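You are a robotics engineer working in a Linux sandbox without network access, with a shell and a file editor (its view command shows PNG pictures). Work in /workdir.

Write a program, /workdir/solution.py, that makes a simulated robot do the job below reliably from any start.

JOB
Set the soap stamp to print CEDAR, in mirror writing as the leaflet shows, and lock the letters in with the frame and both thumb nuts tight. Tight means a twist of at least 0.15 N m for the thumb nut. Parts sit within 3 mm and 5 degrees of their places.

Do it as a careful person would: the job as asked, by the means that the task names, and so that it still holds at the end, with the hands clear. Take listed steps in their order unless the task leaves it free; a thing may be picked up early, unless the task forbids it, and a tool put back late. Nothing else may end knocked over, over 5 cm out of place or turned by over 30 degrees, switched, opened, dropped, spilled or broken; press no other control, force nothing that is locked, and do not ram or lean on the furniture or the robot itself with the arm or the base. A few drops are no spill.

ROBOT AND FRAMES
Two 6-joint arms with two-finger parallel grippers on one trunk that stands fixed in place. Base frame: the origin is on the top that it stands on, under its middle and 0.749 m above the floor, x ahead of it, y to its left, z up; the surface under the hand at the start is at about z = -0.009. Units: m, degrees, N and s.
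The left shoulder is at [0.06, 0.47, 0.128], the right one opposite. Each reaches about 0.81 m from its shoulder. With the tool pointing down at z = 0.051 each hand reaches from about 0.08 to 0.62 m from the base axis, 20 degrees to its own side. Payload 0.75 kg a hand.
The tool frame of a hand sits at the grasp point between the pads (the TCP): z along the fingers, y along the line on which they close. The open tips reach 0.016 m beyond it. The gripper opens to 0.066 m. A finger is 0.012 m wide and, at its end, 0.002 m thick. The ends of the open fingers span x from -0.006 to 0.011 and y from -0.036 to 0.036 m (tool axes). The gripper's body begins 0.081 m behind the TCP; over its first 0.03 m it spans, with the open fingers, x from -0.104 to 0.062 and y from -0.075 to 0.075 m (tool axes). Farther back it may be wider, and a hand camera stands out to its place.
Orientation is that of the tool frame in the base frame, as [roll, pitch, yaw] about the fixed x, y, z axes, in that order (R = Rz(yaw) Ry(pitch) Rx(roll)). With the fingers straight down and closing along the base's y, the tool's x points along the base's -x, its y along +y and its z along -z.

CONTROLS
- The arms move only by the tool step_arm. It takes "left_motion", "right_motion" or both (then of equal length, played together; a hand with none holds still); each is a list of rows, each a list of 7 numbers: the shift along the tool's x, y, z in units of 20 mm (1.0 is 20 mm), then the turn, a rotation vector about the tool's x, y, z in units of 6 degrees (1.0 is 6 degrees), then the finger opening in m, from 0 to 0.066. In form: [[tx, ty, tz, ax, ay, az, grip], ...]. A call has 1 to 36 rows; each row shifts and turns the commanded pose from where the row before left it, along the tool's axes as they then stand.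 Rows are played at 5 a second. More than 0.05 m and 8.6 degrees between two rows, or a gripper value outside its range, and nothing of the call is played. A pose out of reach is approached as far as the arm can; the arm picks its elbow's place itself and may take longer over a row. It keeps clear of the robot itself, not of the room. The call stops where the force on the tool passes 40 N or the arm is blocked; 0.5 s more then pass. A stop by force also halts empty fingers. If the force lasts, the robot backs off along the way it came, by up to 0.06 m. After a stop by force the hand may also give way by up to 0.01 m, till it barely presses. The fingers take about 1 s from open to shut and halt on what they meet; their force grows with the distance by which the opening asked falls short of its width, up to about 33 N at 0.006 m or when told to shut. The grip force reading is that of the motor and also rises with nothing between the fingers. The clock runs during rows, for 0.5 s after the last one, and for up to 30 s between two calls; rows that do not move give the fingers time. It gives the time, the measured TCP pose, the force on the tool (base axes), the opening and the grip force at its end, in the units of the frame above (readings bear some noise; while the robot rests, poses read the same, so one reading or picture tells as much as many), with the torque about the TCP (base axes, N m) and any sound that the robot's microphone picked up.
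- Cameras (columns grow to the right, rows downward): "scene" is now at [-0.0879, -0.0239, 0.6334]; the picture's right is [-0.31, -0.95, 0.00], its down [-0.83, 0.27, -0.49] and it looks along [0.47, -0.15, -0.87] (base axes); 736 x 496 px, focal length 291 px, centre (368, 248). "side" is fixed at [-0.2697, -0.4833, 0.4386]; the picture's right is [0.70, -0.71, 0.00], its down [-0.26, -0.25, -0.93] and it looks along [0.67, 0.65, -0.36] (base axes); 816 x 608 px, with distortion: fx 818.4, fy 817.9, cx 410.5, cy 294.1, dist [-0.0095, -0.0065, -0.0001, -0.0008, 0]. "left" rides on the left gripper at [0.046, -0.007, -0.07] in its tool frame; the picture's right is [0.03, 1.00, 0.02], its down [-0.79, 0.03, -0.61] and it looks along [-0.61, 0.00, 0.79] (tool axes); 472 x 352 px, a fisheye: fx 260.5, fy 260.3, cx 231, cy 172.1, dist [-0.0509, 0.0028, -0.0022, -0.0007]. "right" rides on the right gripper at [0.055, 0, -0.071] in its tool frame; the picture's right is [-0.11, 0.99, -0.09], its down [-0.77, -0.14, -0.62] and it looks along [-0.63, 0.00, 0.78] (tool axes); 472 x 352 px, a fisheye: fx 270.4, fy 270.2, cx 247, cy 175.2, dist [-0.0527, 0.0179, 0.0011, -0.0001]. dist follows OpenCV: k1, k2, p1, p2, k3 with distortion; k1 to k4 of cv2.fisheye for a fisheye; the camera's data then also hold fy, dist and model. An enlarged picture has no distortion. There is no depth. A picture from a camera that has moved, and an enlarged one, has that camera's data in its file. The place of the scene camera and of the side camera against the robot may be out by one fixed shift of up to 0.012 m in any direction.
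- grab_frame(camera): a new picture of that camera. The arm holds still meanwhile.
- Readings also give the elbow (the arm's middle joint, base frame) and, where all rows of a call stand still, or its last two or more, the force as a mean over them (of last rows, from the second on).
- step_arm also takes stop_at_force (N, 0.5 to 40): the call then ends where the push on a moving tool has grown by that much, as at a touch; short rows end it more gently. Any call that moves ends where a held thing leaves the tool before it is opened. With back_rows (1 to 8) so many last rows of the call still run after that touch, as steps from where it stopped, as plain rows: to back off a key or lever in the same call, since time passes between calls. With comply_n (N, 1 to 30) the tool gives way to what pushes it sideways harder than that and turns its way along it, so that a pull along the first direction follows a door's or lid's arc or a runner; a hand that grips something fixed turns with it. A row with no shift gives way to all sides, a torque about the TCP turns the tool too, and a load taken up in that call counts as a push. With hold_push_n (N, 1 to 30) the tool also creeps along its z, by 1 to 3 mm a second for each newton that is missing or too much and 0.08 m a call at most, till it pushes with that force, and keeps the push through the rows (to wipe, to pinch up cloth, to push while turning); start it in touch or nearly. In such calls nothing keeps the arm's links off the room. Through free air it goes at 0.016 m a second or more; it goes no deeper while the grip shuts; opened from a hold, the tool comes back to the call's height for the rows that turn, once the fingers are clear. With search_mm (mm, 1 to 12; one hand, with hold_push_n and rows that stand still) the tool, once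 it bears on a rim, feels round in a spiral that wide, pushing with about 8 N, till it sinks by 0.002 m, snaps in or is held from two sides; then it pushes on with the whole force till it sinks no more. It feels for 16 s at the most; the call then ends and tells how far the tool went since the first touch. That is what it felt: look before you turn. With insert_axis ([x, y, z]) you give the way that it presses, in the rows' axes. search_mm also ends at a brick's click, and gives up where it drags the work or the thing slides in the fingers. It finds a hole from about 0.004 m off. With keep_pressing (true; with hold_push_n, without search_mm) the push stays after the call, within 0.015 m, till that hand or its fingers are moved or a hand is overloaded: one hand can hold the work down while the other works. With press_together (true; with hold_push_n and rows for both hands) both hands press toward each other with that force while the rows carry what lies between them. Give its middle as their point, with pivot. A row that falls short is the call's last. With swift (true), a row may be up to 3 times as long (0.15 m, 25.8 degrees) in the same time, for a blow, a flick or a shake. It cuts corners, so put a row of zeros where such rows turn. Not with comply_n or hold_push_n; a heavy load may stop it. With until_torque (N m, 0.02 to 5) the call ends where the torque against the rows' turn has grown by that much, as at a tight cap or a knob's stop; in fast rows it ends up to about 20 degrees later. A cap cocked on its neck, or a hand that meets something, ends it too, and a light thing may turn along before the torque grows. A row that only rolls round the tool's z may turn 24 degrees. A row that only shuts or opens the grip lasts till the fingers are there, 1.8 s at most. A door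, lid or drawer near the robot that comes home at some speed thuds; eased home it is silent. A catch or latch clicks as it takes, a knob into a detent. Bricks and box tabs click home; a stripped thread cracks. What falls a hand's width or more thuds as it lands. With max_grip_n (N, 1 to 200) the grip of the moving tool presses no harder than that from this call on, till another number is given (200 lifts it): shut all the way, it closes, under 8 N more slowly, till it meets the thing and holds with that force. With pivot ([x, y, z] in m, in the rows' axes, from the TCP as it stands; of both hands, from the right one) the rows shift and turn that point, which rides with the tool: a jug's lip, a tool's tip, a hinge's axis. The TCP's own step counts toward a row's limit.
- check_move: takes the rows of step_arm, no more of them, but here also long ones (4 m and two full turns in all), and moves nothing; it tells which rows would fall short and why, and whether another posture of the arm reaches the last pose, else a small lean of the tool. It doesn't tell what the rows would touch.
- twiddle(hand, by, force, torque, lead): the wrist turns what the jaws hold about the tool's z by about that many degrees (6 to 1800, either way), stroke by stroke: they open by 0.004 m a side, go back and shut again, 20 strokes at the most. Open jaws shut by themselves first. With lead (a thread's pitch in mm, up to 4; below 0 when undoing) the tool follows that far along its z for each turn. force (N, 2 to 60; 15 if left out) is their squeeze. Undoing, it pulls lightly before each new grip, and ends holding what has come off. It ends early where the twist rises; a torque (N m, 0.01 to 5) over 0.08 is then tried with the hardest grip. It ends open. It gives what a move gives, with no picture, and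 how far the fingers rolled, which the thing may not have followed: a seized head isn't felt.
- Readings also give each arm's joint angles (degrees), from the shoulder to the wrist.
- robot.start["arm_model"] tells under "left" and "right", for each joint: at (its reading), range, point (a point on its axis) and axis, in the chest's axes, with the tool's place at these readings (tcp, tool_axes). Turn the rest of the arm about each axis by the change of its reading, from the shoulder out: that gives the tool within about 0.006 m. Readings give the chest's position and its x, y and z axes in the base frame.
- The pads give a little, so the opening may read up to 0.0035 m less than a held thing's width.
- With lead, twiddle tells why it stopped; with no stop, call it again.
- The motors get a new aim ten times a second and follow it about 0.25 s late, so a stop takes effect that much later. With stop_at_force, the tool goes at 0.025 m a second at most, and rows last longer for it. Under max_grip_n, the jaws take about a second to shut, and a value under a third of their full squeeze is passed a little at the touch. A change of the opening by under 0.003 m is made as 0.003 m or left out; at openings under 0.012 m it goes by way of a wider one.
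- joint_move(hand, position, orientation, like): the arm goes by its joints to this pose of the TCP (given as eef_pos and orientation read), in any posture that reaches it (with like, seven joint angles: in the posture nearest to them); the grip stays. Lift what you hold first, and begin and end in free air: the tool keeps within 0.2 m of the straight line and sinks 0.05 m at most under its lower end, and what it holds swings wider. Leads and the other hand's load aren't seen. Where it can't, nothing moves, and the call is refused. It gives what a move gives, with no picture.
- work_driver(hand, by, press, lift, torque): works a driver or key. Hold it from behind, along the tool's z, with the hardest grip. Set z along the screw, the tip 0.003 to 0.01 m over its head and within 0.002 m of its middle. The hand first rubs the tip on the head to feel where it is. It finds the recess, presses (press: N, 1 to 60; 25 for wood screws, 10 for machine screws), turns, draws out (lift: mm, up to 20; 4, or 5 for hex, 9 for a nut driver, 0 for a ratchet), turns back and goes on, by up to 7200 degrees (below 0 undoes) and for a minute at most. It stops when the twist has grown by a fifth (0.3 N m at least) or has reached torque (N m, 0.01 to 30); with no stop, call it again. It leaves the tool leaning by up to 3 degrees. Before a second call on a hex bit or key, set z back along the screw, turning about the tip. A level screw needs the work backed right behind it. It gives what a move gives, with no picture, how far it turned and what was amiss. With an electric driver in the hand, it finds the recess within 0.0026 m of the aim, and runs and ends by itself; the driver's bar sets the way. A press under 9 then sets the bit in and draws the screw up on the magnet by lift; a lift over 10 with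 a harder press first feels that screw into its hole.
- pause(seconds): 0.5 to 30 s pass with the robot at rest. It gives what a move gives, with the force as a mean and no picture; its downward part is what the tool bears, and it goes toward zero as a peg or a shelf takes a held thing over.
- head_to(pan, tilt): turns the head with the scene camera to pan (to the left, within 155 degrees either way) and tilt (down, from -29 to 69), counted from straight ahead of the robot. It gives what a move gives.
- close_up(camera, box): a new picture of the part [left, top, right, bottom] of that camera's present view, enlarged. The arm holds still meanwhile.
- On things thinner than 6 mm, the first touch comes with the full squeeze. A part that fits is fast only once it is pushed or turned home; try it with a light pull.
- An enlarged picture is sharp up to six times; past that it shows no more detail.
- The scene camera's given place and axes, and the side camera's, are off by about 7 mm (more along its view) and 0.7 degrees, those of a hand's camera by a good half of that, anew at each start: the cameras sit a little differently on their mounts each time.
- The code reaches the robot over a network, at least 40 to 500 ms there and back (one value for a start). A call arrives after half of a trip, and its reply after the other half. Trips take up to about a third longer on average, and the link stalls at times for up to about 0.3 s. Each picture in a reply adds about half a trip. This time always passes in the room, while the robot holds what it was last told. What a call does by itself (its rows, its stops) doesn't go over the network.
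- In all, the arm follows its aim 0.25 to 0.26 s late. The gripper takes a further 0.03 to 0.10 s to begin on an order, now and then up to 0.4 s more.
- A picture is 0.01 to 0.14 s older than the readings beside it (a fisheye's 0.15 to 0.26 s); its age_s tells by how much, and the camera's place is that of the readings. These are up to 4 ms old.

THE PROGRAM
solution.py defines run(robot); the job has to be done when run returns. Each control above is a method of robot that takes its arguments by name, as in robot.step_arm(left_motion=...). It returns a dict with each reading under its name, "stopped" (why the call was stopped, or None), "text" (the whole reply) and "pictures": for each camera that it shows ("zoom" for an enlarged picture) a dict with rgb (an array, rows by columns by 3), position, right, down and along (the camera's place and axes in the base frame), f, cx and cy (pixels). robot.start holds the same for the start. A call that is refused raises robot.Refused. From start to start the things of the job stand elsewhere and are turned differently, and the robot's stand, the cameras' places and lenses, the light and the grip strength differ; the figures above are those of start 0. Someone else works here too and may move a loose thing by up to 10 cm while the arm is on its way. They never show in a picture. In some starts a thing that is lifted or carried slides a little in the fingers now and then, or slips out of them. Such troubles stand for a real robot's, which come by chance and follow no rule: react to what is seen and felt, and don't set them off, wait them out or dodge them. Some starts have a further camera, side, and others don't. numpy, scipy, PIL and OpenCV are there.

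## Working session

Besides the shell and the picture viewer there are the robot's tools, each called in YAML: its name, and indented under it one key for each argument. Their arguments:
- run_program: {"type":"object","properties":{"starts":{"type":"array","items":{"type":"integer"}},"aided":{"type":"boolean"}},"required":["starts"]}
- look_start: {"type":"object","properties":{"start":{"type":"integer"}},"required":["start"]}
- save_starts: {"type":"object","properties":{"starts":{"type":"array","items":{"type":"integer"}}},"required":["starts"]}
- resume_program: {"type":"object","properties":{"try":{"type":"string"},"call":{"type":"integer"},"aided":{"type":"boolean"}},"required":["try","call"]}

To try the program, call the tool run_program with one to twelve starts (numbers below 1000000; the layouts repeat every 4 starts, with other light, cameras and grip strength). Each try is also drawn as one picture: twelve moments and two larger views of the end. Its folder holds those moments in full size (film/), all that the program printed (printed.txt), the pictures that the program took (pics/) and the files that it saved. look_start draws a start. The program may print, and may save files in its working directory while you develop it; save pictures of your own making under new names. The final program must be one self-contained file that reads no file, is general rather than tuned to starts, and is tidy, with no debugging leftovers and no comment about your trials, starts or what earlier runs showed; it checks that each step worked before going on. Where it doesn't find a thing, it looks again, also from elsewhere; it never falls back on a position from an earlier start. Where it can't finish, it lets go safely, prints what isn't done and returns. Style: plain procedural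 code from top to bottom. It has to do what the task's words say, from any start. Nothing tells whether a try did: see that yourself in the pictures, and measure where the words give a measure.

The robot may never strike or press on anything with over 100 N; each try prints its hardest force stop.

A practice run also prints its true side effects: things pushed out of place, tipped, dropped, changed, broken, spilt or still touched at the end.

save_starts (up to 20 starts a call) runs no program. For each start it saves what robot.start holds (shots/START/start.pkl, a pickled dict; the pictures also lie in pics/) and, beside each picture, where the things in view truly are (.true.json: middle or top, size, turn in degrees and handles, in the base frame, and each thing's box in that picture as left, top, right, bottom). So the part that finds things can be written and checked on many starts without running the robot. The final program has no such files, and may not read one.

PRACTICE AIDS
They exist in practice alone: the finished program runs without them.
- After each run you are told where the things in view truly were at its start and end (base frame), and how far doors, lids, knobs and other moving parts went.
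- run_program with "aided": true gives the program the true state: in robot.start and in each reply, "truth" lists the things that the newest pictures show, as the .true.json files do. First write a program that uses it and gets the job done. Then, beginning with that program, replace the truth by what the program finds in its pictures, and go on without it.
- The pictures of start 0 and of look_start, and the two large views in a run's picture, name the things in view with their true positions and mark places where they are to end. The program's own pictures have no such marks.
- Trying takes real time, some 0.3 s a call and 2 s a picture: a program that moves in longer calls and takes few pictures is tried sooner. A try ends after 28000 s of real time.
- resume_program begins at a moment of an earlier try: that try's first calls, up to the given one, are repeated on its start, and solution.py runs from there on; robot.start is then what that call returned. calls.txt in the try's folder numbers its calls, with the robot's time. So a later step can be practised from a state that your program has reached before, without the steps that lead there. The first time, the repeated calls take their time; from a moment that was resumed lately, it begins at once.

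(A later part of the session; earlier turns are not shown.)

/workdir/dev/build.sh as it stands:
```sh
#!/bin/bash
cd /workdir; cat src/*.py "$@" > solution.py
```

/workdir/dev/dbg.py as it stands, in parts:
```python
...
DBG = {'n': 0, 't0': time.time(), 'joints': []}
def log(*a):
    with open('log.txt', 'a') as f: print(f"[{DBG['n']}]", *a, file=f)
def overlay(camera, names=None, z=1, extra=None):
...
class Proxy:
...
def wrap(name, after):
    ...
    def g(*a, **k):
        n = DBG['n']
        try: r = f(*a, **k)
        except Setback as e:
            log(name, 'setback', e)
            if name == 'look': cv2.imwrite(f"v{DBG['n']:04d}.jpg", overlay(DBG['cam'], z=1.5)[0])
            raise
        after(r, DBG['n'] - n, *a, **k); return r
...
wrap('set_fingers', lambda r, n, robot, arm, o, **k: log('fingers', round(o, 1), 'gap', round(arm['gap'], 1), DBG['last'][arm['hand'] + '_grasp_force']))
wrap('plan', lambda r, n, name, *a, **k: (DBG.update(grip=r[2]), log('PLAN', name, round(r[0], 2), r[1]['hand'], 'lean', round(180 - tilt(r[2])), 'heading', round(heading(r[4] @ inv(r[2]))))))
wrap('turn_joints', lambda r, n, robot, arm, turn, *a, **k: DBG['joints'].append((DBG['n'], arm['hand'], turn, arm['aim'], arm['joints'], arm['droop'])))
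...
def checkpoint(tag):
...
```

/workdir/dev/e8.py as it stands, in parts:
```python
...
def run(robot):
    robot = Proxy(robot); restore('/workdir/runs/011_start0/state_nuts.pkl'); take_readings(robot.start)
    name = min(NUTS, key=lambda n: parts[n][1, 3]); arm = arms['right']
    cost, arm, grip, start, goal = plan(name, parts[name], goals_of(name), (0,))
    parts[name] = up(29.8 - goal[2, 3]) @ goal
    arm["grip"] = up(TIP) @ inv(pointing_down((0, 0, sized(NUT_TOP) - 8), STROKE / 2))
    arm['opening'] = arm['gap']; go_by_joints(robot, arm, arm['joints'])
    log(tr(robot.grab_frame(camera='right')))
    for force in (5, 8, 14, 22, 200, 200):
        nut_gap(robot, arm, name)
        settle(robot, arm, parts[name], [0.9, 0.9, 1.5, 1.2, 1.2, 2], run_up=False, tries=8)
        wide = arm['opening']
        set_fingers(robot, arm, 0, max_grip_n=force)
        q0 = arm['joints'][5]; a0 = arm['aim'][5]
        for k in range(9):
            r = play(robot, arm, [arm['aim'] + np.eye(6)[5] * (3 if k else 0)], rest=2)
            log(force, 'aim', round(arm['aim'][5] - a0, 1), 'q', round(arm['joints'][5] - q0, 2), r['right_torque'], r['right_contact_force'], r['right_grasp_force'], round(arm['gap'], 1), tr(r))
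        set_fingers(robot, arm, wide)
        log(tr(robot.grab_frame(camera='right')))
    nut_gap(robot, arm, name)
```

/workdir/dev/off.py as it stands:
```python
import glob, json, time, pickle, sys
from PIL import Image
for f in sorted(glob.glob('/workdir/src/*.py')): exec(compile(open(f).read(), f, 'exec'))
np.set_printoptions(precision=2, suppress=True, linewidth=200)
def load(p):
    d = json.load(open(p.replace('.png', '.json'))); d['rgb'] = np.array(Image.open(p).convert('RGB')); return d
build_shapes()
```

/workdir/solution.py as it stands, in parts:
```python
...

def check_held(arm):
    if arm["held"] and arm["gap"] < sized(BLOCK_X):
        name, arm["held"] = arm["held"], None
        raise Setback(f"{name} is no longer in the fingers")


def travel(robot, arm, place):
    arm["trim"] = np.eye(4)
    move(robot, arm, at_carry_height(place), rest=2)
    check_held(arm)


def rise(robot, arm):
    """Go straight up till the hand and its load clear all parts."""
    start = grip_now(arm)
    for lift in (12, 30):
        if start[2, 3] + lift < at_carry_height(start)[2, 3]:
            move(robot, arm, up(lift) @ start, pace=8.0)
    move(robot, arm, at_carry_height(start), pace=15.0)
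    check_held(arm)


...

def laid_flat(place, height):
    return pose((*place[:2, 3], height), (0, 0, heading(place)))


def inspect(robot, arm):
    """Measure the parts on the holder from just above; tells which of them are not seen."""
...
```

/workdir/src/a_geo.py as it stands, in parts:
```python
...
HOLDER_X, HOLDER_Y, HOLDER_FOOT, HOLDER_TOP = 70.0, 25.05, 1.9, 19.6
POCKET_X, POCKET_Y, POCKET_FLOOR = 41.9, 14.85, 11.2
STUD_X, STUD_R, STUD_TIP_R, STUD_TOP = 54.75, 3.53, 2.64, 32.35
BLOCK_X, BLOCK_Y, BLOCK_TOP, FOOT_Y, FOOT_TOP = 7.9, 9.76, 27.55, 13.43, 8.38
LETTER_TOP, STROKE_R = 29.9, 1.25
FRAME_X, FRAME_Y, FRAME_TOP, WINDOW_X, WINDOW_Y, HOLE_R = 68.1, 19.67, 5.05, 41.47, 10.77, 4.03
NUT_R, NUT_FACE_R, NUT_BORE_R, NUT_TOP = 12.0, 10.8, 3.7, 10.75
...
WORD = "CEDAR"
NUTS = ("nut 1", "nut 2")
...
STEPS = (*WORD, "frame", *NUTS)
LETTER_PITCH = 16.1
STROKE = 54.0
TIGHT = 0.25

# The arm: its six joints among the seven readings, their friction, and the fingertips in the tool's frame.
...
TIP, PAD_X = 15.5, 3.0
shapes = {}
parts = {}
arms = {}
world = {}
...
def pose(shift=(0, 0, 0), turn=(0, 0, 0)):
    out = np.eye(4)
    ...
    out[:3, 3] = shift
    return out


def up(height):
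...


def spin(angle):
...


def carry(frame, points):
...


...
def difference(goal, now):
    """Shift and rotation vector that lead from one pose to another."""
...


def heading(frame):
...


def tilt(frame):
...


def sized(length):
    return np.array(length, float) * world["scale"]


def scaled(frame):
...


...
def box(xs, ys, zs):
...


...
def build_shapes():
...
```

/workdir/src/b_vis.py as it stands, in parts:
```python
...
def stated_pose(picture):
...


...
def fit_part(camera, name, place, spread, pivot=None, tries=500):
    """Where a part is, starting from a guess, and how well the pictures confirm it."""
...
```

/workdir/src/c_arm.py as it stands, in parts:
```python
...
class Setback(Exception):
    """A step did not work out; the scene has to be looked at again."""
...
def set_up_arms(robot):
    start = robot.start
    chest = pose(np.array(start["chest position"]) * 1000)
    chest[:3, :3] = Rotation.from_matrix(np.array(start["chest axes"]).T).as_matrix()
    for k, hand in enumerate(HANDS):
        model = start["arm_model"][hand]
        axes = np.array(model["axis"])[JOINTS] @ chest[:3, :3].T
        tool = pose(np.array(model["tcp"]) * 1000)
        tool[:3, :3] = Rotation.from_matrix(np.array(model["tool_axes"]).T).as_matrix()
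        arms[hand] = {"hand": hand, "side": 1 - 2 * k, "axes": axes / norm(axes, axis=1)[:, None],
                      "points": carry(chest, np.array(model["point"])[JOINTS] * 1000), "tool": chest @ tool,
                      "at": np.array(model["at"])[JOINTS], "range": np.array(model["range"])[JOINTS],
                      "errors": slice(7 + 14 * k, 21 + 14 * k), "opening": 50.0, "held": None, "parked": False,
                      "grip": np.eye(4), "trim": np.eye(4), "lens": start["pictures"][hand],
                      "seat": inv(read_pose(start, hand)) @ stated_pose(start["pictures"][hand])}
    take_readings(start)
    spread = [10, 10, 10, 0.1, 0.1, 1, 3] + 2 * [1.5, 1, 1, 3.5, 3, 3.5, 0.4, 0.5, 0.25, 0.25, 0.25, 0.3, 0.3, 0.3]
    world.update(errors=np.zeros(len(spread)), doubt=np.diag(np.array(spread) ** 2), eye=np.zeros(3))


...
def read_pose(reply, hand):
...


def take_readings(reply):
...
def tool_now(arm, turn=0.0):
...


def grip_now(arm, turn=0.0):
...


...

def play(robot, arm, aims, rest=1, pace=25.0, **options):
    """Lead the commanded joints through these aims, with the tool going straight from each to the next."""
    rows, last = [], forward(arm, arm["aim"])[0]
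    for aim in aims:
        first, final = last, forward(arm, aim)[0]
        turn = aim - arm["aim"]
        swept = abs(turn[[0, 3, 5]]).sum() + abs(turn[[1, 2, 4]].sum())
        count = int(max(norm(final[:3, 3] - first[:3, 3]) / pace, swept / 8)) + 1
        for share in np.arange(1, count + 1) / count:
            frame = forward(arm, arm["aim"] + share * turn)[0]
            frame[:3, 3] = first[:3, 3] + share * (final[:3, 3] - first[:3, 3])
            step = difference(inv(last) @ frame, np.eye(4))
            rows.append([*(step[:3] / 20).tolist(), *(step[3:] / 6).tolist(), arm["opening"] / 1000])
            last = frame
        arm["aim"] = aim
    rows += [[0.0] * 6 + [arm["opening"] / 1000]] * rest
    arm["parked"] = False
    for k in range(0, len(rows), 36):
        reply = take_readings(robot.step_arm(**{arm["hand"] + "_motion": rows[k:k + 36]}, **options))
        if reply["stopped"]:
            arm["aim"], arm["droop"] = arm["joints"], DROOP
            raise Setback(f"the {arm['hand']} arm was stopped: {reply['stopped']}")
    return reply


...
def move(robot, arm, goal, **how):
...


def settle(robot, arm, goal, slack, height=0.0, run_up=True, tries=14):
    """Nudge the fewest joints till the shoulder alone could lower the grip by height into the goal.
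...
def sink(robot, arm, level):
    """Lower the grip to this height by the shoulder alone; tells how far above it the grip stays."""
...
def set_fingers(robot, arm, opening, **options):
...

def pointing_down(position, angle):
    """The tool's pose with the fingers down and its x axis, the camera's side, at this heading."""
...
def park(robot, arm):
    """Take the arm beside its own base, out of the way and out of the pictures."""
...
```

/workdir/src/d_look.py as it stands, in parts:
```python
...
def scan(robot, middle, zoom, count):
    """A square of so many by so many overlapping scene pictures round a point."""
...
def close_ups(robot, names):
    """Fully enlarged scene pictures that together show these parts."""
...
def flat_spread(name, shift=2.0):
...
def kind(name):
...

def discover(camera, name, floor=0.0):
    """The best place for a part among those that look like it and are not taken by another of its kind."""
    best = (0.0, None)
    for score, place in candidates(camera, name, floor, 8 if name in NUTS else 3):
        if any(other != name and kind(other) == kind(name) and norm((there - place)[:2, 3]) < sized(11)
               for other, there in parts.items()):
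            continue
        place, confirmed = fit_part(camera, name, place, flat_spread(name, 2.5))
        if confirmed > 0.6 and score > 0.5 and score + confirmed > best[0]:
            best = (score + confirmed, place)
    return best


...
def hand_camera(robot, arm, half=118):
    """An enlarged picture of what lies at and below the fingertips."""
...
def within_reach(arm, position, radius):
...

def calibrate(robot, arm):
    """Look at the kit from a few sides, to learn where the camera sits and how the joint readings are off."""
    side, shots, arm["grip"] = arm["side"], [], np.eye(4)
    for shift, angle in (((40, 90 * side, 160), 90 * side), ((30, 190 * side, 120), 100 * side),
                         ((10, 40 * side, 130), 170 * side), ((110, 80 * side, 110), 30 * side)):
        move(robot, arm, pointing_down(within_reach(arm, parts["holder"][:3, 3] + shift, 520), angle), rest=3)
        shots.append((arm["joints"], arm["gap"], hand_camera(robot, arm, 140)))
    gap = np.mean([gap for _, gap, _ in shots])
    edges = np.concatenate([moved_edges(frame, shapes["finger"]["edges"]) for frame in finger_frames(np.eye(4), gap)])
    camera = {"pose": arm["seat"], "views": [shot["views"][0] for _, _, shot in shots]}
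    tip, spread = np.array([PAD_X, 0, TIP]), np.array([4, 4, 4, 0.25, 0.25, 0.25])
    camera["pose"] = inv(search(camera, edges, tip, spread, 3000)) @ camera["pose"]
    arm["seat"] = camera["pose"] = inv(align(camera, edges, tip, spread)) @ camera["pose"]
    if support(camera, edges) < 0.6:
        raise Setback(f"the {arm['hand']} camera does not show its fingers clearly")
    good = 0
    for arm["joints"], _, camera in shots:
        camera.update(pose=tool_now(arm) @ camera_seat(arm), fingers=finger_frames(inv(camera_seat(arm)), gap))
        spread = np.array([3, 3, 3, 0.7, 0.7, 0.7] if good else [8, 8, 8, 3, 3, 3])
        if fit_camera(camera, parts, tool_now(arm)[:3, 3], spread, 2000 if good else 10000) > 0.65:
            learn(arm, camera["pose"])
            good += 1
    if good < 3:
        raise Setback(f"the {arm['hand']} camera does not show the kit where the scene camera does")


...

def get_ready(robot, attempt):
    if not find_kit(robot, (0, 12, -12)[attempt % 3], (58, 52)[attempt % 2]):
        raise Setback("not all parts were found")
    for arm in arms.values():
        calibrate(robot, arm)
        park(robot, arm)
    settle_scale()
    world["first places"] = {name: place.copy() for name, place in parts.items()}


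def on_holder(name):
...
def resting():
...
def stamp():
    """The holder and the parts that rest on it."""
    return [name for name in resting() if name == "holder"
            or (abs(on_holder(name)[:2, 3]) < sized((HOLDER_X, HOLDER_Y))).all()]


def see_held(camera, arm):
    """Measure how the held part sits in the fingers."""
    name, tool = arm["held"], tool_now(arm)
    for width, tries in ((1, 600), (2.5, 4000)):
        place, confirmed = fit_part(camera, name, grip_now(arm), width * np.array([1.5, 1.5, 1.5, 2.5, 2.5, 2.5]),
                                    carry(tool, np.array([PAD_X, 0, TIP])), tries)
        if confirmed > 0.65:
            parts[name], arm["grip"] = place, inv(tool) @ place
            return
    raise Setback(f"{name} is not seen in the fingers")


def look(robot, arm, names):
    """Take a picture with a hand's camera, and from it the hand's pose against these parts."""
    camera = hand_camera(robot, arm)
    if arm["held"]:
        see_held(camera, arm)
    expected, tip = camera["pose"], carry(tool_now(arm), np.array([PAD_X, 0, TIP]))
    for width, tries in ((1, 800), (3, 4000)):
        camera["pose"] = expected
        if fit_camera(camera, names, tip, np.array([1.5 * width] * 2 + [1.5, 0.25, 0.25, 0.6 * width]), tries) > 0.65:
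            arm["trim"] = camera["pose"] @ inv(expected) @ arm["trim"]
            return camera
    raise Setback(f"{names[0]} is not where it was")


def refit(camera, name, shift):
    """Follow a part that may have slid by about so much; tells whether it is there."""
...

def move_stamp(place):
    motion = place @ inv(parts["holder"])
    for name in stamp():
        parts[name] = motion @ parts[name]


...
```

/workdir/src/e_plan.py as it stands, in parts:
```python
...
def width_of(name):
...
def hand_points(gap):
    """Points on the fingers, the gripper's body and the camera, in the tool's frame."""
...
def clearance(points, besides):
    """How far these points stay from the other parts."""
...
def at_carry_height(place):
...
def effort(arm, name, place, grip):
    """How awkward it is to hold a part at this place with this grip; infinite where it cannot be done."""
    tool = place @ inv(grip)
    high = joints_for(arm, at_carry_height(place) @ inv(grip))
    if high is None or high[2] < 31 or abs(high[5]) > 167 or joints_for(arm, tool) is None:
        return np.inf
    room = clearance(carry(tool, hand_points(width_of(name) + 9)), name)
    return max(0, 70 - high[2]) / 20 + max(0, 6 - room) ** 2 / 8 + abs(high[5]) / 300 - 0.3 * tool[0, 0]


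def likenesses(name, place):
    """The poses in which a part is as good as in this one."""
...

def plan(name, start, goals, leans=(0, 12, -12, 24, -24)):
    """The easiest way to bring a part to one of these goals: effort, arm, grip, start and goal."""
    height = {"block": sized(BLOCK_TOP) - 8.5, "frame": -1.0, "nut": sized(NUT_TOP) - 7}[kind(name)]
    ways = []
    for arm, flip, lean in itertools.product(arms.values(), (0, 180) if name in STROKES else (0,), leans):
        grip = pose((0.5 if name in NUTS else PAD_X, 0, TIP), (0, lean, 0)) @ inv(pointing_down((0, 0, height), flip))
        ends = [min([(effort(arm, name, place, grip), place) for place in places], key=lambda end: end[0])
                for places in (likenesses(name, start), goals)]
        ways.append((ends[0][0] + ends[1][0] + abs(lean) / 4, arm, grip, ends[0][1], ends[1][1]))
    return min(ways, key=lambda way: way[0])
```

View /workdir/m.png

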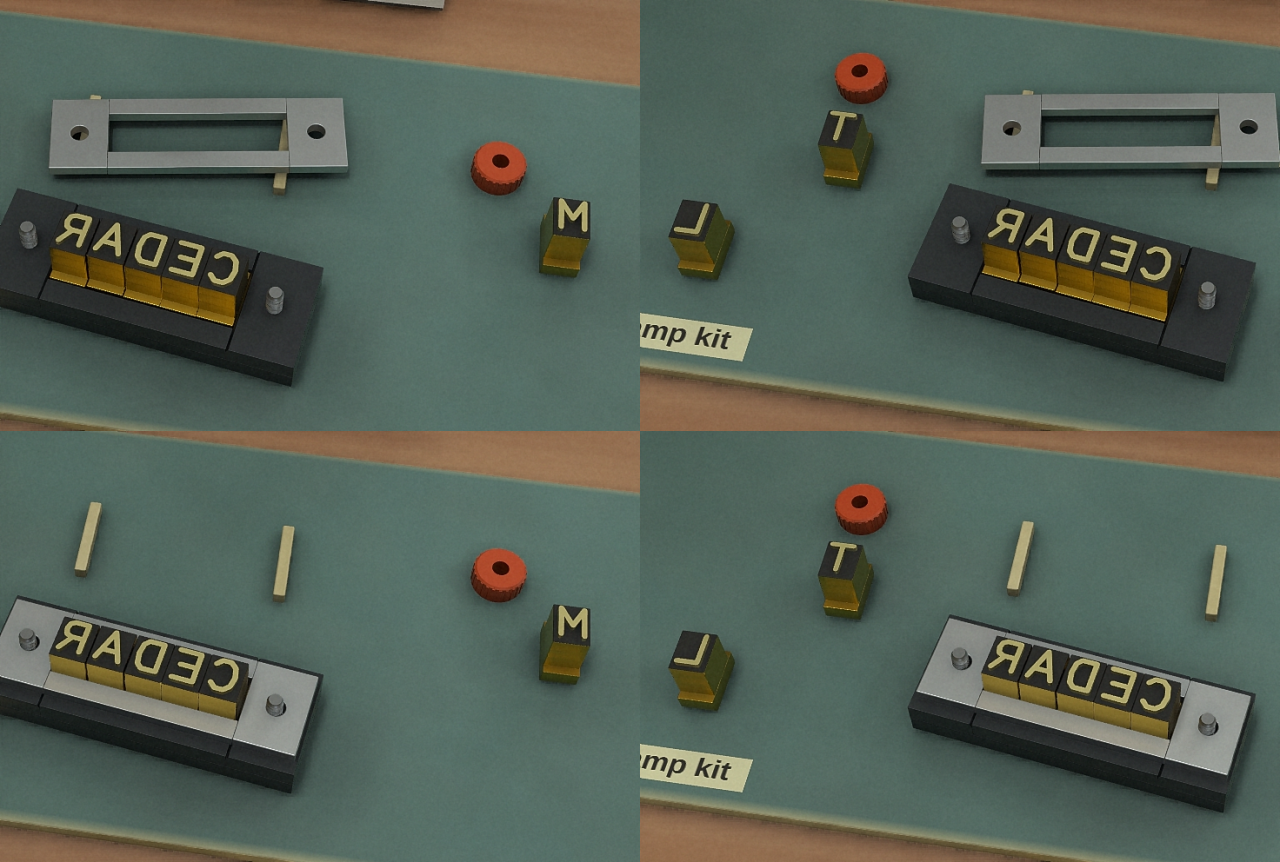

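```bash
cd /workdir; cp -r src /tmp/src_old; python3 - <<'EOF'
import re
def sub(path, old, new):
    s = open(path).read(); assert s.count(old) == 1, (path, old, s.count(old)); open(path, 'w').write(s.replace(old, new))
sub('src/a_geo.py', '''LETTER_PITCH = 16.1
STROKE = 54.0
TIGHT = 0.25
''', '''LETTER_PITCH, FRAME_SEAT = 16.1, 20.4
NUT_TURN = 54.0  # the widest stroke that keeps the fingers off the letters
TIGHT = 0.2  # N m, with a margin over what the job asks
VIEWS = (((40, 90, 160), 90), ((30, 190, 120), 100), ((10, 40, 130), 170), ((110, 80, 110), 30))
''')
s = open('src/a_geo.py').read().replace('STROKES', 'LETTERS').replace('STROKE_R', 'PEN_R'); open('src/a_geo.py', 'w').write(s)
for f in ('b_vis', 'd_look', 'e_plan'):
    s = open(f'src/{f}.py').read().replace('STROKES', 'LETTERS').replace('STROKE_R', 'PEN_R'); open(f'src/{f}.py', 'w').write(s)
sub('src/c_arm.py', '''"grip": np.eye(4), "trim": np.eye(4), "lens": start["pictures"][hand],
                      "seat": inv(read_pose(start, hand)) @ stated_pose(start["pictures"][hand])}
    take_readings(start)
''', '''"grip": np.eye(4), "trim": np.eye(4), "lens": start["pictures"][hand]}
    take_readings(start)
    forget_calibration(robot)


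def forget_calibration(robot):
    for hand, arm in arms.items():
        arm["seat"] = inv(read_pose(robot.start, hand)) @ stated_pose(arm["lens"])
''')
sub('src/d_look.py', '''def calibrate(robot, arm):
    """Look at the kit from a few sides, to learn where the camera sits and how the joint readings are off."""
    side, shots, arm["grip"] = arm["side"], [], np.eye(4)
    for shift, angle in (((40, 90 * side, 160), 90 * side), ((30, 190 * side, 120), 100 * side),
                         ((10, 40 * side, 130), 170 * side), ((110, 80 * side, 110), 30 * side)):
        move(robot, arm, pointing_down(within_reach(arm, parts["holder"][:3, 3] + shift, 520), angle), rest=3)
        shots.append((arm["joints"], arm["gap"], hand_camera(robot, arm, 140)))
''', '''def fly_over(robot, arm):
    """Pictures of the kit from a few sides, each with the arm's joint readings and finger gap."""
    shots, arm["grip"] = [], np.eye(4)
    for (x, y, z), angle in VIEWS:
        position = within_reach(arm, parts["holder"][:3, 3] + (x, y * arm["side"], z), 520)
        move(robot, arm, pointing_down(position, angle * arm["side"]), rest=3)
        shots.append((arm["joints"], arm["gap"], hand_camera(robot, arm, 140)))
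    return shots


def calibrate(robot, arm):
    """Learn where a hand's camera sits and how the arm's joint readings are off."""
    shots = fly_over(robot, arm)
''')
sub('src/d_look.py', '''def get_ready(robot, attempt):
''', '''def get_ready(robot, attempt):
    forget_calibration(robot)
''')
s = open('src/d_look.py').read()
s = s[:s.index('def move_stamp')] + '''def sight(robot, arm, name):
    """Measure a loose part from close by."""
    camera = hand_camera(robot, arm)
    for spread, tries in (([1.5, 1.5, 1.2, 0.2, 0.2, 2], 800), ([5, 5, 6, 4, 4, 6], 6000)):
        place, confirmed = fit_part(camera, name, parts[name], spread[:5] + [spread[5] * (name not in NUTS)],
                                    tries=tries)
        if confirmed > 0.7:
            parts[name] = place
            return
    raise Setback(f"{name} is not where it was")


def follow_stamp(camera, guesses, shift):
    """Move the holder, with all that is on it, to the first of these places that the pictures confirm."""
    riders, old = {name: on_holder(name) for name in stamp()}, parts["holder"]
    for guess in guesses:
        parts.update({name: guess @ ride for name, ride in riders.items()})
        found = refit(camera, "holder", shift)
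        parts.update({name: (parts["holder"] if found else old) @ ride for name, ride in riders.items()})
        if found:
            return True
    return False


def find_again(camera, name):
    """Search these pictures for a part that is no longer at its place; tells whether it was found."""
    if name == "holder":
        guesses = [place @ spin(180 * (place[:3, 0] @ parts[name][:3, 0] < 0)) for _, place in candidates(camera, name)]
        guesses += [laid_flat(place @ inv(on_holder(letter)), 0) for letter in stamp() if letter in WORD
                    for _, place in candidates(camera, letter, float(sized(POCKET_FLOOR)), 1)]
        return follow_stamp(camera, guesses, 3)
    floors = {"block": [sized(POCKET_FLOOR), sized(HOLDER_TOP)], "nut": [sized(FRAME_SEAT + FRAME_TOP), sized(STUD_TOP)],
              "frame": [world["first places"]["frame"][2, 3], sized(FRAME_SEAT)]}[kind(name)]
    _, place = max((discover(camera, name, float(floor)) for floor in [0] + floors), key=lambda find: find[0])
    if place is not None:
        parts[name] = place
    return place is not None


def wider_views(robot):
    """Ever wider pictures of the table, then those of the hands from above."""
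    for zoom, count in ((4.6, 2), (4.2, 3)):
        yield scan(robot, world["first places"]["holder"][:3, 3] + (35, 0, 0), zoom, count)
    for arm in arms.values():
        if not arm["held"]:
            shots = fly_over(robot, arm)
            park(robot, arm)
            yield from (camera for _, _, camera in shots)


def survey(robot):
    """Check with the scene camera that each part is where it was, and seek those that are not."""
    camera = close_ups(robot, resting())
    if not follow_stamp(camera, [parts["holder"]], 1.5):
        if not any(find_again(wider, "holder") for wider in wider_views(robot)):
            raise Setback("the holder is not found")
        camera = close_ups(robot, resting())
    for name in resting()[1:]:
        place, confirmed = fit_part(camera, name, parts[name], flat_spread(name, 1.5))
        if confirmed > 0.65:
            if name not in stamp() or norm(difference(place, parts[name])[:2]) > 2:
                parts[name] = place
        elif not any(find_again(wider, name) for wider in wider_views(robot)):
            if name in STEPS:
                raise Setback(f"{name} is not found")
            del parts[name]
'''
open('src/d_look.py', 'w').write(s)
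sub('src/d_look.py', '''def discover(camera, name, floor=0.0):
    """The best place for a part among those that look like it and are not taken by another of its kind."""
    best = (0.0, None)
    for score, place in candidates(camera, name, floor, 8 if name in NUTS else 3):
''', '''def over_holder(place):
    return (abs((inv(parts["holder"]) @ place)[:2, 3]) < sized((HOLDER_X, HOLDER_Y))).all()


def discover(camera, name, floor=0.0):
    """The best place for a part among those that look like it and are not taken by another of its kind."""
    best = (0.0, None)
    for score, place in candidates(camera, name, floor, 8 if name in NUTS else 3):
        if over_holder(place) != (floor >= sized(POCKET_FLOOR)):
            continue
''')
sub('src/d_look.py', '''    return [name for name in resting() if name == "holder"
            or (abs(on_holder(name)[:2, 3]) < sized((HOLDER_X, HOLDER_Y))).all()]
''', '''    return [name for name in resting() if over_holder(parts[name])]
''')
sub('src/a_geo.py', '''def sized(length):''', '''def laid_flat(place, height):
    return pose((*place[:2, 3], height), (0, 0, heading(place)))


def sized(length):''')
s = open('src/e_plan.py').read()
s = s[:s.index('def plan(')] + '''def grip_for(name, lean=0, flip=0):
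    """The pose of a part in the tool's frame when it is taken from above."""
    height = {"block": sized(BLOCK_TOP) - 8.5, "frame": max(-1, 1.5 - parts[name][2, 3]), "nut": sized(NUT_TOP) - 7.5}
    return (pose((1 if name in NUTS else PAD_X, 0, TIP), (0, lean, 0))
            @ inv(pointing_down((0, 0, height[kind(name)]), flip)))


def easiest(arm, name, grip, places):
    return min([(effort(arm, name, place, grip), place) for place in places], key=lambda way: way[0])


def free_spots(name, near):
    """Poses on the board with room for this part and the fingers; near tells how handy a point is."""
    first = world["first places"]
    if name == "frame":
        return likenesses(name, first[name])
    points = np.array([place[:2, 3] for place in first.values()])
    outline = ConvexHull(points).equations
    spots = [np.array([x, y, 0]) for x, y in itertools.product(*map(np.arange, points.min(0), points.max(0), (10, 10)))
             if (outline @ (x, y, 1) < 0).all()
             and (abs(carry(inv(first["frame"]), np.array([x, y, 0]))[:2]) > sized((FRAME_X + 20, FRAME_Y + 35))).any()]
    spots.sort(key=lambda spot: near(spot) + 20 * max(0, sized(NUT_R) + 22 - clearance(spot + [[0, 0, 6]], name)))
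    return [pose(spot, (0, 0, angle)) for spot in spots[:3] for angle in range(0, 360, 30)]


def distance_from(arm, point):
    return norm(point[:2] - arm["points"][0, :2])


def plan(name, goals):
    """The arm, grip, start and end that bring a part most easily to one of these goals, or else to a free spot
    from which a second grip does."""
    ways = []
    for arm, flip, lean in itertools.product(arms.values(), (0, 180)[:1 + (name in WORD)], (0, 12, -12, 24, -24)):
        grip = grip_for(name, lean, flip)
        (taking, start), (leaving, goal) = [easiest(arm, name, grip, places)
                                            for places in (likenesses(name, parts[name]), goals)]
        leaving += np.inf if name in NUTS and lean else abs(lean) / 6
        ways.append((taking + abs(lean) / 12, leaving, arm, grip, start, goal))
    direct = min(ways, key=lambda way: way[0] + way[1])
    taking, _, giver, first_grip, start, _ = min(ways, key=lambda way: way[0])
    _, leaving, taker, last_grip, _, _ = min(ways, key=lambda way: way[1])
    choices = [(direct[0] + direct[1], *direct[2:])]
    if choices[0][0] > taking + leaving + 4:
        choices += [(taking + leaving + 3 + effort(giver, name, spot, first_grip)
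                     + easiest(taker, name, last_grip, likenesses(name, spot)[::3])[0], giver, first_grip, start, spot)
                    for spot in free_spots(name, lambda at: max(distance_from(arm, at) for arm in (giver, taker)))]
    cost, *way = min(choices, key=lambda choice: choice[0])
    if cost == np.inf:
        raise Setback(f"no hand can bring {name} to its place")
    return way
'''
s = s.replace('abs(high[5]) > 167 or joints_for', 'abs(high[5]) > 167 - NUT_TURN * (name in NUTS) or joints_for')
open('src/e_plan.py', 'w').write(s)
EOF
cat > src/f_job.py <<'EOF'


# ---------------------------------------------------------------- taking and leaving parts

def check_held(arm):
    if arm["held"] and arm["gap"] < sized(BLOCK_X):
        name, arm["held"] = arm["held"], None
        raise Setback(f"{name} is no longer in the fingers")


def travel(robot, arm, place):
    arm["trim"] = np.eye(4)
    move(robot, arm, at_carry_height(place), rest=2)
    check_held(arm)


def rise(robot, arm):
    """Go straight up till the hand and its load clear all parts."""
    start = grip_now(arm)
    for lift in (12, 30):
        if start[2, 3] + lift < at_carry_height(start)[2, 3]:
            move(robot, arm, up(lift) @ start, pace=8.0)
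    move(robot, arm, at_carry_height(start), pace=15.0)
    check_held(arm)


def reach_round(robot, arm, name, grip):
    """Bring the open fingers down on both sides of a part."""
    arm.update(grip=grip, opening=min(66, width_of(name) + 14))
    travel(robot, arm, parts[name])
    over = sized(shapes[name]["corners"][:, 2].max()) - carry(inv(grip), np.array([PAD_X, 0, TIP]))[2] + 8
    for height in (over, 3):
        if is_seated(name):
            inspect(robot, arm)
        else:
            sight(robot, arm, name)
        room = clearance(carry(parts[name] @ inv(grip), hand_points(width_of(name))), name)
        arm["opening"] = min(66, width_of(name) + np.clip(room, 9, 14))
        move(robot, arm, up(height) @ parts[name], pace=8.0)


def close_on(robot, arm, name, place, slack):
    if settle(robot, arm, place, slack) > 2:
        raise Setback(f"the fingers do not get round {name}")
    set_fingers(robot, arm, 0, max_grip_n=18 if name in NUTS else 25)
    if not -5 < arm["gap"] - width_of(name) < 2:
        raise Setback(f"the fingers did not close on {name}")
    arm["held"] = name


def let_go(robot, arm, height):
    """Leave the held part to rest at this height, and rise from it."""
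    check_held(arm)
    name, arm["held"] = arm["held"], None
    parts[name] = laid_flat(grip_now(arm), height)
    set_fingers(robot, arm, arm["gap"] + 10)
    rise(robot, arm)


def put_down(robot, arm, spot):
    travel(robot, arm, spot)
    see_held(hand_camera(robot, arm), arm)
    move(robot, arm, up(6) @ spot, pace=8.0)
    sink(robot, arm, spot[2, 3])
    let_go(robot, arm, spot[2, 3])


def lay_aside(robot, arm):
    name = arm["held"]
    spots = free_spots(name, lambda at: norm(at - parts["holder"][:3, 3]) + 2 * max(0, distance_from(arm, at) - 520))
    put_down(robot, arm, easiest(arm, name, arm["grip"], spots)[1])


def withdraw(robot, arm):
    if not arm["parked"] and "aim" in arm:
        if not arm["held"] and arm["opening"] == 0 and arm["gap"] > 3:
            set_fingers(robot, arm, arm["gap"] + 10)
        if grip_now(arm)[2, 3] < at_carry_height(np.eye(4))[2, 3] - 6:
            rise(robot, arm)
        here = tool_now(arm)[:3, 3]
        move(robot, arm, pose(within_reach(arm, here + (0, 0, 50), 480) - here) @ grip_now(arm))
    park(robot, arm)
    check_held(arm)


# ---------------------------------------------------------------- the steps of the leaflet

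def seat(x, z, y=0.0):
    return parts["holder"] @ pose(sized((x, y, z)))


def slot(letter):
    return (2 - WORD.index(letter)) * LETTER_PITCH


def goals_of(name):
    if name in WORD:
        return [seat(slot(name), POCKET_FLOOR)]
    if name == "frame":
        return likenesses(name, seat(0, FRAME_SEAT))
    taken = [np.sign(on_holder(nut)[0, 3]) for nut in world["tight"]]
    return [seat(end * STUD_X, STUD_TOP) @ spin(angle + NUT_TURN / 2)
            for end in (1, -1) if end not in taken for angle in (0, 180)]


def is_seated(name):
    """Whether a part is at its place; for a nut, anywhere on a stud."""
    if name in NUTS:
        return norm(abs(on_holder(name)[:2, 3]) - sized((STUD_X, 0))) < 2 and tilt(parts[name]) < 5
    misses = [difference(parts[name], goal) for goal in goals_of(name)]
    return any(norm(miss[:3]) < 2.3 and norm(miss[3:]) < 4 for miss in misses)


def row_extent(letters):
    """The lowest and highest x and y of these blocks' bodies on the holder, in kit units."""
    body = sized(box((-BLOCK_X, BLOCK_X), (-BLOCK_Y, BLOCK_Y), (0,))[0])
    corners = np.concatenate([carry(on_holder(letter), body) for letter in letters])[:, :2] / sized(1)
    return np.array([corners.min(0), corners.max(0)])


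def is_done(name):
    if name in NUTS:
        return name in world["tight"]
    if name not in resting() or "holder" not in parts or not is_seated(name):
        return False
    return name == "frame" or is_done("frame") or abs(row_extent(name)[:, 1]).max() < WINDOW_Y - 0.45


def inspect(robot, arm):
    """Measure the parts on the holder from just above."""
    camera = look(robot, arm, ["holder"])
    for name in stamp()[1:]:
        refit(camera, name, 0.8)


def set_letter(robot, arm, letter):
    """Lower a block into the pocket clear of its neighbour, then bring it up to that one."""
    travel(robot, arm, seat(slot(letter) - 3, 0))
    look(robot, arm, stamp())
    before = WORD[:WORD.index(letter)]
    x = min([slot(letter) + 0.5] + [on_holder(other)[0, 3] / sized(1) - LETTER_PITCH for other in before[-1:]])
    entry = max(x - 3, (x + BLOCK_X - POCKET_X) / 2)
    for z in (POCKET_FLOOR + LETTER_TOP + 3, HOLDER_TOP + 14, HOLDER_TOP + 5):
        move(robot, arm, seat(x - 3, z), pace=8.0)
        settle(robot, arm, seat(x - 3, z), [1.3, 1.5, 2.5, 1, 1, 1])
    look(robot, arm, stamp())
    settle(robot, arm, seat(entry, HOLDER_TOP - 1), [max(0.35, 0.35 * sized(x - entry)), 0.6, 2, 1, 1, 0.6], 5)
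    sink(robot, arm, sized(HOLDER_TOP - 2))
    look(robot, arm, stamp())
    settle(robot, arm, seat(x, POCKET_FLOOR), [0.5, 0.35, 2, 1, 1, 0.5], 4, run_up=False)
    if sink(robot, arm, sized(POCKET_FLOOR)) > 3:
        raise Setback(f"{letter} does not go down into the pocket")
    let_go(robot, arm, sized(POCKET_FLOOR))
    inspect(robot, arm)


def line_up(robot, arm, letter):
    """Pinch a block where it stands, so that it comes into line with the frame's window."""
    close_on(robot, arm, letter, seat(on_holder(letter)[0, 3] / sized(1), POCKET_FLOOR), [1, 0.25, 2, 1, 1.5, 0.5])
    let_go(robot, arm, sized(POCKET_FLOOR))
    inspect(robot, arm)


def lower_frame(robot, arm, goal, slack, run_up):
    """Aim the frame from just above a pose and lower it past it, anew as long as it catches."""
    for _ in range(5):
        settle(robot, arm, goal, slack, 4, run_up)
        sink(robot, arm, goal[2, 3] - 2.5)
        look(robot, arm, stamp())
        if grip_now(arm)[2, 3] < goal[2, 3] - 1.2 and tilt(grip_now(arm)) < 2.5:
            return
    raise Setback("the frame does not go down")


def set_frame(robot, arm, goal):
    """Lower the frame's window over the row of letters, then its holes over the studs."""
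    turned, tops = inv(seat(0, FRAME_SEAT)) @ goal, POCKET_FLOOR + BLOCK_TOP
    low, high = row_extent(WORD)
    (x, y), room = (low + high) / 2, sized((WINDOW_X, WINDOW_Y) - (high - low) / 2)
    travel(robot, arm, goal)
    look(robot, arm, stamp())
    move(robot, arm, seat(x, tops + 7, y) @ turned, pace=8.0)
    look(robot, arm, stamp())
    lower_frame(robot, arm, seat(x, tops, y) @ turned, [*np.clip(0.45 * room, 0.3, 0.6), 1.6, 1, 0.8, 0.3], True)
    lower_frame(robot, arm, seat(0, STUD_TOP - 1.5) @ turned, [0.6, 0.6, 2, 1, 0.8, 0.4], False)
    settle(robot, arm, up(3.5) @ goal, [1, 1, 1.5, 1.5, 1.2, 1], run_up=False, tries=4)
    look(robot, arm, stamp())
    if grip_now(arm)[2, 3] > goal[2, 3] + 7:
        raise Setback("the frame sticks on the studs")
    let_go(robot, arm, goal[2, 3])
    inspect(robot, arm)


def roll(robot, arm, angle):
    """Turn the hand clockwise about its own axis; tells the twist that the wrist then bears."""
    way = np.sign(arm["axes"][5] @ arm["tool"][:3, 2])
    return play(robot, arm, [arm["aim"] + np.eye(6)[5] * way * angle], rest=2)[arm["hand"] + "_torque"][2]


def start_nut(robot, arm, nut, goal):
    """Set a nut on its stud and give it its first turn."""
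    travel(robot, arm, goal)
    look(robot, arm, stamp())
    move(robot, arm, up(6) @ goal, pace=8.0)
    look(robot, arm, stamp())
    settle(robot, arm, goal, [0.5, 0.5, 1.6, 1, 1, 3], 3.5)
    sink(robot, arm, goal[2, 3])
    check_held(arm)
    parts[nut], arm["held"] = goal, None
    roll(robot, arm, NUT_TURN)
    set_fingers(robot, arm, width_of(nut) + 10)


def nut_gap(robot, arm, nut):
    """Measure how high a nut stands above the frame."""
    camera = look(robot, arm, [name for name in stamp() if name != nut])
    for height, tries in ((1, 500), (4, 3000)):
        place, confirmed = fit_part(camera, nut, parts[nut], [0.4, 0.4, height, 0.5, 0.5, 0], tries=tries)
        if confirmed > 0.6:
            parts[nut] = laid_flat(place, place[2, 3])
            return place[2, 3] - sized(FRAME_SEAT + FRAME_TOP)
    raise Setback(f"{nut} is not seen on its stud")


def firm_twist(robot, arm, force):
    """Turn the nut with a firm grip; tells the twist that it stood, less the wrist's own friction."""
    opening = arm["opening"]
    set_fingers(robot, arm, 0, max_grip_n=force)
    twists = [roll(robot, arm, angle) for angle in (10, 4, 4, 4, 4)]
    set_fingers(robot, arm, opening)
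    return np.median(twists) - max(0, np.mean([roll(robot, arm, 4) for _ in range(2)]))


def screw_nut(robot, arm, nut):
    """Run a nut down in short strokes with a light grip, then tighten it."""
    arm.update(grip=grip_for(nut), opening=width_of(nut) + 10)
    wide, third = arm["opening"] / 1000, NUT_TURN / 3 / 6
    stroke = [[0] * 7] + [[0] * 5 + [third, 0]] * 3 + [[0] * 6 + [wide]] + [[0] * 5 + [-third, wide]] * 3
    gaps, forces = [], [15, 15, 17, 19, 21, 23]
    while forces:
        gaps.append(nut_gap(robot, arm, nut))
        if settle(robot, arm, parts[nut], [0.9, 0.9, 1.5, 1.2, 1.2, 2], run_up=False, tries=8) > 2.5:
            raise Setback(f"the fingers do not get round {nut}")
        stalled = len(gaps) > 3 and gaps[-4] - gaps[-1] < 0.5
        if gaps[-1] < 0.25 or stalled and gaps[-1] < 1.5:
            if firm_twist(robot, arm, forces.pop(0)) > TIGHT:
                world["tight"].append(nut)
                return
            move(robot, arm, parts[nut])
        elif stalled:
            break
        take_readings(robot.step_arm(**{arm["hand"] + "_motion": stroke * 4}, max_grip_n=8))
    raise Setback(f"{nut} does not come tight")


def do_step(robot, name):
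    """Work on one part: bring it nearer or to its place, or finish it there."""
    seated = is_seated(name)
    goals = goals_of(name)
    if seated and name in NUTS:
        goals = [laid_flat(goal, parts[name][2, 3]) for goal in goals if norm((goal - parts[name])[:2, 3]) < 10]
    arm, grip, start, end = plan(name, goals)
    final = any(end is goal for goal in goals)
    parts[name] = end if seated and name in NUTS else start
    reach_round(robot, arm, name, grip)
    if seated:
        (screw_nut if name in NUTS else line_up)(robot, arm, name)
        return
    close_on(robot, arm, name, parts[name], [0.6 if name in NUTS else 1.0, 1.0, 1.4, 0.8, 0.8, 1.0])
    rise(robot, arm)
    if not final:
        put_down(robot, arm, end)
    elif name in WORD:
        set_letter(robot, arm, name)
    elif name == "frame":
        set_frame(robot, arm, end)
    else:
        start_nut(robot, arm, name, end)
        screw_nut(robot, arm, name)


def clear_hands(robot):
    """Park both arms, empty, and bring the map of the parts up to date."""
    for arm in sorted(arms.values(), key=lambda arm: arm["parked"]):
        withdraw(robot, arm)
        if arm["held"]:
            survey(robot)
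            lay_aside(robot, arm)
            withdraw(robot, arm)


def run(robot):
    build_shapes()
    set_up_arms(robot)
    world["tight"] = []
    for attempt in range(len(STEPS) + 16):
        try:
            clear_hands(robot)
            if "first places" not in world:
                get_ready(robot, attempt)
            survey(robot)
            if all(map(is_done, STEPS)):
                print("The stamp is set to CEDAR, with the frame on and both nuts tight.")
                return
            do_step(robot, next(name for name in STEPS if not is_done(name)))
        except (Setback, robot.Refused) as trouble:
            print("Trying again:", trouble)
    try:
        clear_hands(robot)
    except (Setback, robot.Refused) as trouble:
        print("The hands could not be cleared:", trouble)
    print("Not done:", ", ".join(name for name in STEPS if not is_done(name)) or "the last check")
EOF
python3 - <<'EOF'
def sub(path, old, new):
    s = open(path).read(); assert s.count(old) == 1, (path, old, s.count(old)); open(path, 'w').write(s.replace(old, new))
sub('/workdir/src/d_look.py', '''    """Measure how the held part sits in the fingers."""''', '''    """Measure how the held part sits in the fingers; tells whether it is seen there."""''')
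sub('/workdir/src/d_look.py', '''            return
    raise Setback(f"{name} is not seen in the fingers")
''', '''            return True
    return False
''')
sub('/workdir/src/d_look.py', '''    if arm["held"]:
        see_held(camera, arm)
''', '''    if arm["held"] and not see_held(camera, arm):
        raise Setback(f"{arm['held']} is not seen in the fingers")
''')
# check_held belongs to every move
s = open('/workdir/src/f_job.py').read()
a = s.index('def check_held'); b = s.index('def travel')
chk = s[a:b]; s = s[:a] + s[b:]
s = s.replace("rest=2)\n    check_held(arm)\n", "rest=2)\n").replace("pace=15.0)\n    check_held(arm)\n", "pace=15.0)\n").replace('"""\n    check_held(arm)\n', '"""\n').replace("goal[2, 3])\n    check_held(arm)\n", "goal[2, 3])\n")
open('/workdir/src/f_job.py', 'w').write(s)
sub('/workdir/src/c_arm.py', 'def play(', chk + 'def play(')
sub('/workdir/src/c_arm.py', '''{reply['stopped']}")
    return reply''', '''{reply['stopped']}")
    check_held(arm)
    return reply''')
d = '/workdir/dev/dbg.py'
sub(d, '''wrap('plan', lambda r, n, name, *a, **k: (DBG.update(grip=r[2]), log('PLAN', name, round(r[0], 2), r[1]['hand'], 'lean', round(180 - tilt(r[2])), 'heading', round(heading(r[4] @ inv(r[2]))))))''',
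 '''wrap('plan', lambda r, n, name, *a, **k: (DBG.update(grip=r[1]), log('PLAN', name, r[0]['hand'], 'lean', round(180 - tilt(r[1])), 'from', r[2][:3, 3], round(heading(r[2] @ inv(r[1]))), 'to', r[3][:3, 3], round(heading(r[3] @ inv(r[1]))))))
def _sight(r, n, robot, arm, name):
    cv2.imwrite(f"v{DBG['n']:04d}.jpg", overlay(DBG['cam'], [name], z=1.5)[0]); log('sight', name, round(DBG['psup'], 2), difference(parts[name], np.eye(4)))
wrap('sight', _sight)
wrap('roll', lambda r, n, robot, arm, angle: log('   roll', angle, r, round(arm['joints'][5] - arm['aim'][5], 2), round(arm['gap'], 1)))
wrap('firm_twist', lambda r, n, robot, arm, force: log('TWIST', force, round(r, 2)))
wrap('find_again', lambda r, n, cam, name: log('FIND', name, r, difference(parts[name], np.eye(4))))
wrap('survey', lambda r, n, robot: checkpoint(str(DBG['n'])))
wrap('do_step', lambda r, n, robot, name: log('DONE', name, is_done(name), n))
wrap('clear_hands', lambda r, n, robot: None)''')
sub(d, '''            if name == 'look': cv2''', '''            if name in ('look', 'sight'): cv2''')
open(d, 'a').write('''
_run = run
def run(robot):
    try: _run(Proxy(robot))
    finally:
        print('calls', DBG['n'], 'real', round(time.time() - DBG['t0']), 'cpu', round(time.process_time()))
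''')
EOF
grep -n "check_held" src/*.py; dev/build.sh dev/dbg.py; python3 -c "import solution"; cat > dev/t2.py <<'EOF'
exec(open('/workdir/dev/off.py').read())
p, a, w, n = pickle.load(open(f'runs/011_start0/state_C.pkl', 'rb')); arms.update(a); world.update(w); world['tight'] = []
for shift in ((0, 0, 0), (-20, 110, 0), (30, -130, 0)):
    parts.clear(); parts.update({k: pose(shift) @ v for k, v in p.items()}); world['first places'] = dict(parts)
    for name in STEPS:
        t = time.time()
        try: arm, grip, s, e = plan(name, goals_of(name))
        except Setback as x: print(x); continue
        print(shift, name, arm['hand'], 'lean', round(180 - tilt(grip)), s[:3, 3], round(heading(s @ inv(grip))), e[:3, 3], round(heading(e @ inv(grip))), round(time.time() - t, 1))
EOF
python3 dev/t2.py
```

```text
src/c_arm.py:138:def check_held(arm):
src/c_arm.py:166:    check_held(arm)
src/f_job.py:74:    check_held(arm)
(0, 0, 0) C right lean 0 [ 311.99 -142.74    0.  ] 162 [256.18 -15.37  13.05] -107 0.3
(0, 0, 0) E left lean 0 [355.34 205.17   0.  ] -97 [261.68   2.55  13.05] 73 0.3
(0, 0, 0) D right lean 0 [ 241.26 -178.63    0.  ] 77 [267.19  20.48  13.05] -107 0.3
(0, 0, 0) A right lean 0 [ 250.71 -125.6     0.  ] 119 [272.69  38.41  13.05] -107 0.3
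(0, 0, 0) R left lean 0 [295.57 151.15   0.  ] 123 [278.2   56.33  13.05] 73 0.3
(0, 0, 0) frame left lean 0 [361.64  -3.66   7.37] 90 [267.19  20.48  23.76] 73 0.3
(0, 0, 0) nut 1 left lean 0 [401.07 146.34   0.  ] 40 [285.91  81.44  37.68] 100 1.8
(0, 0, 0) nut 2 right lean 0 [ 343.29 -164.59    0.  ] -60 [248.46 -40.48  37.68] -80 1.7
(-20, 110, 0) C left lean 0 [291.99 -32.74   0.  ] -18 [236.18  94.63  13.05] 73 0.3
(-20, 110, 0) E left lean 0 [335.34 315.17   0.  ] -97 [241.68 112.55  13.05] 73 0.3
(-20, 110, 0) D left lean 0 [221.26 -68.63   0.  ] -103 [247.19 130.48  13.05] 73 0.3
(-20, 110, 0) A left lean 0 [230.71 -15.6    0.  ] 119 [252.69 148.41  13.05] -107 0.3
(-20, 110, 0) R left lean 0 [275.57 261.15   0.  ] 123 [258.2  166.33  13.05] 73 0.3
(-20, 110, 0) frame left lean 0 [341.64 106.34   7.37] 90 [247.19 130.48  23.76] 73 0.3
(-20, 110, 0) nut 1 left lean 0 [381.07 256.34   0.  ] 40 [228.46  69.52  37.68] 100 1.7
(-20, 110, 0) nut 2 right lean 0 [323.29 -54.59   0.  ] -60 [228.46  69.52  37.68] -80 1.5
(30, -130, 0) C right lean 0 [ 341.99 -272.74    0.  ] -18 [ 286.18 -145.37   13.05] 73 0.4
(30, -130, 0) E right lean 24 [385.34  75.17   0.  ] 83 [ 291.68 -127.45   13.05] -107 1.0
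(30, -130, 0) D right lean 0 [ 271.26 -308.63    0.  ] 77 [ 297.19 -109.52   13.05] -107 0.4
(30, -130, 0) A right lean 0 [ 280.71 -255.6     0.  ] -61 [302.69 -91.59  13.05] 73 0.3
(30, -130, 0) R right lean 0 [325.57  21.15   0.  ] -57 [308.2  -73.67  13.05] -107 0.3
(30, -130, 0) frame right lean 0 [ 391.64 -133.66    7.37] -90 [ 297.19 -109.52   23.76] -107 0.3
no hand can bring nut 1 to its place
(30, -130, 0) nut 2 right lean 0 [ 373.29 -294.59    0.  ] -60 [315.91 -48.56  37.68] -80 1.8
```

```bash
cd /workdir; python3 - <<'EOF'
def sub(path, old, new):
    s = open(path).read(); assert s.count(old) == 1, (path, old, s.count(old)); open(path, 'w').write(s.replace(old, new))
sub('src/f_job.py', '''    taken = [np.sign(on_holder(nut)[0, 3]) for nut in world["tight"]]
    return [seat(end * STUD_X, STUD_TOP) @ spin(angle + NUT_TURN / 2)
            for end in (1, -1) if end not in taken for angle in (0, 180)]
''', '''    own, other = (on_holder(nut)[0, 3] * (1 + 100 * is_seated(nut)) for nut in sorted(NUTS, key=name.__ne__))
    return [seat(np.sign(own - other) * STUD_X, STUD_TOP) @ spin(angle + NUT_TURN / 2) for angle in (0, 180)]
''')
sub('src/f_job.py', ''' for goal in goals if norm((goal - parts[name])[:2, 3]) < 10]''', ''' for goal in goals]''')
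sub('src/e_plan.py', '''    points = np.array([place[:2, 3] for place in first.values()])
''', '''    points = np.concatenate([carry(scaled(first[each]), shapes[each]["corners"])[:, :2] for each in first])
''')
s = open('src/e_plan.py').read()
a = s.index('    direct = min(ways'); b = s.index('    cost, *way')
s = s[:a] + '''    choices = [(taking + leaving, *way) for taking, leaving, *way in ways]
    _, leaving, taker, last_grip, _, _ = min(ways, key=lambda way: way[1])
    for taking, _, giver, grip, start, _ in sorted(ways, key=lambda way: way[0]):
        if taking + leaving + 5 < min(choice[0] for choice in choices):
            spots = free_spots(name, lambda at: max(overreach(giver, grip, at), overreach(taker, last_grip, at)))
            choices += [(taking + leaving + 2 + effort(giver, name, spot, grip)
                         + easiest(taker, name, last_grip, likenesses(name, spot)[::3])[0], giver, grip, start, spot)
                        for spot in spots]
''' + s[b:]
s = s.replace('''def distance_from(arm, point):
    return norm(point[:2] - arm["points"][0, :2])
''', '''def overreach(arm, grip, point):
    """Roughly how far a point lies beyond the arm's easy reach with this grip."""
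    return norm(point[:2] - arm["points"][0, :2]) - 520 - 200 * norm(grip[2, :2])
''')
open('src/e_plan.py', 'w').write(s)
sub('src/f_job.py', '''    name = arm["held"]
    spots = free_spots(name, lambda at: norm(at - parts["holder"][:3, 3]) + 2 * max(0, distance_from(arm, at) - 520))
    put_down(robot, arm, easiest(arm, name, arm["grip"], spots)[1])
''', '''    name, grip = arm["held"], arm["grip"]
    spots = free_spots(name, lambda at: norm(at - parts["holder"][:3, 3]) + 2 * max(0, overreach(arm, grip, at)))
    put_down(robot, arm, easiest(arm, name, grip, spots)[1])
''')
EOF
python3 dev/t2.py | tail -11;  dev/build.sh dev/dbg.py
```

```text
(-20, 110, 0) frame left lean 0 [341.64 106.34   7.37] 90 [247.19 130.48  23.76] 73 0.3
(-20, 110, 0) nut 1 left lean 0 [381.07 256.34   0.  ] 40 [265.91 191.44  37.68] 100 1.5
(-20, 110, 0) nut 2 right lean 0 [323.29 -54.59   0.  ] -60 [228.46  69.52  37.68] -80 1.3
(30, -130, 0) C right lean 0 [ 341.99 -272.74    0.  ] -18 [ 286.18 -145.37   13.05] 73 0.3
(30, -130, 0) E right lean 24 [385.34  75.17   0.  ] 83 [ 291.68 -127.45   13.05] -107 6.0
(30, -130, 0) D right lean 0 [ 271.26 -308.63    0.  ] 77 [ 297.19 -109.52   13.05] -107 0.3
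(30, -130, 0) A right lean 0 [ 280.71 -255.6     0.  ] -61 [302.69 -91.59  13.05] 73 0.3
(30, -130, 0) R right lean 0 [325.57  21.15   0.  ] -57 [308.2  -73.67  13.05] -107 0.3
(30, -130, 0) frame right lean 0 [ 391.64 -133.66    7.37] -90 [ 297.19 -109.52   23.76] -107 0.3
(30, -130, 0) nut 1 right lean 24 [431.07  16.34   0.  ] -100 [ 255.36 -222.18    0.  ] -60 14.4
(30, -130, 0) nut 2 right lean 0 [ 373.29 -294.59    0.  ] -60 [ 278.46 -170.48   37.68] -80 1.6
```

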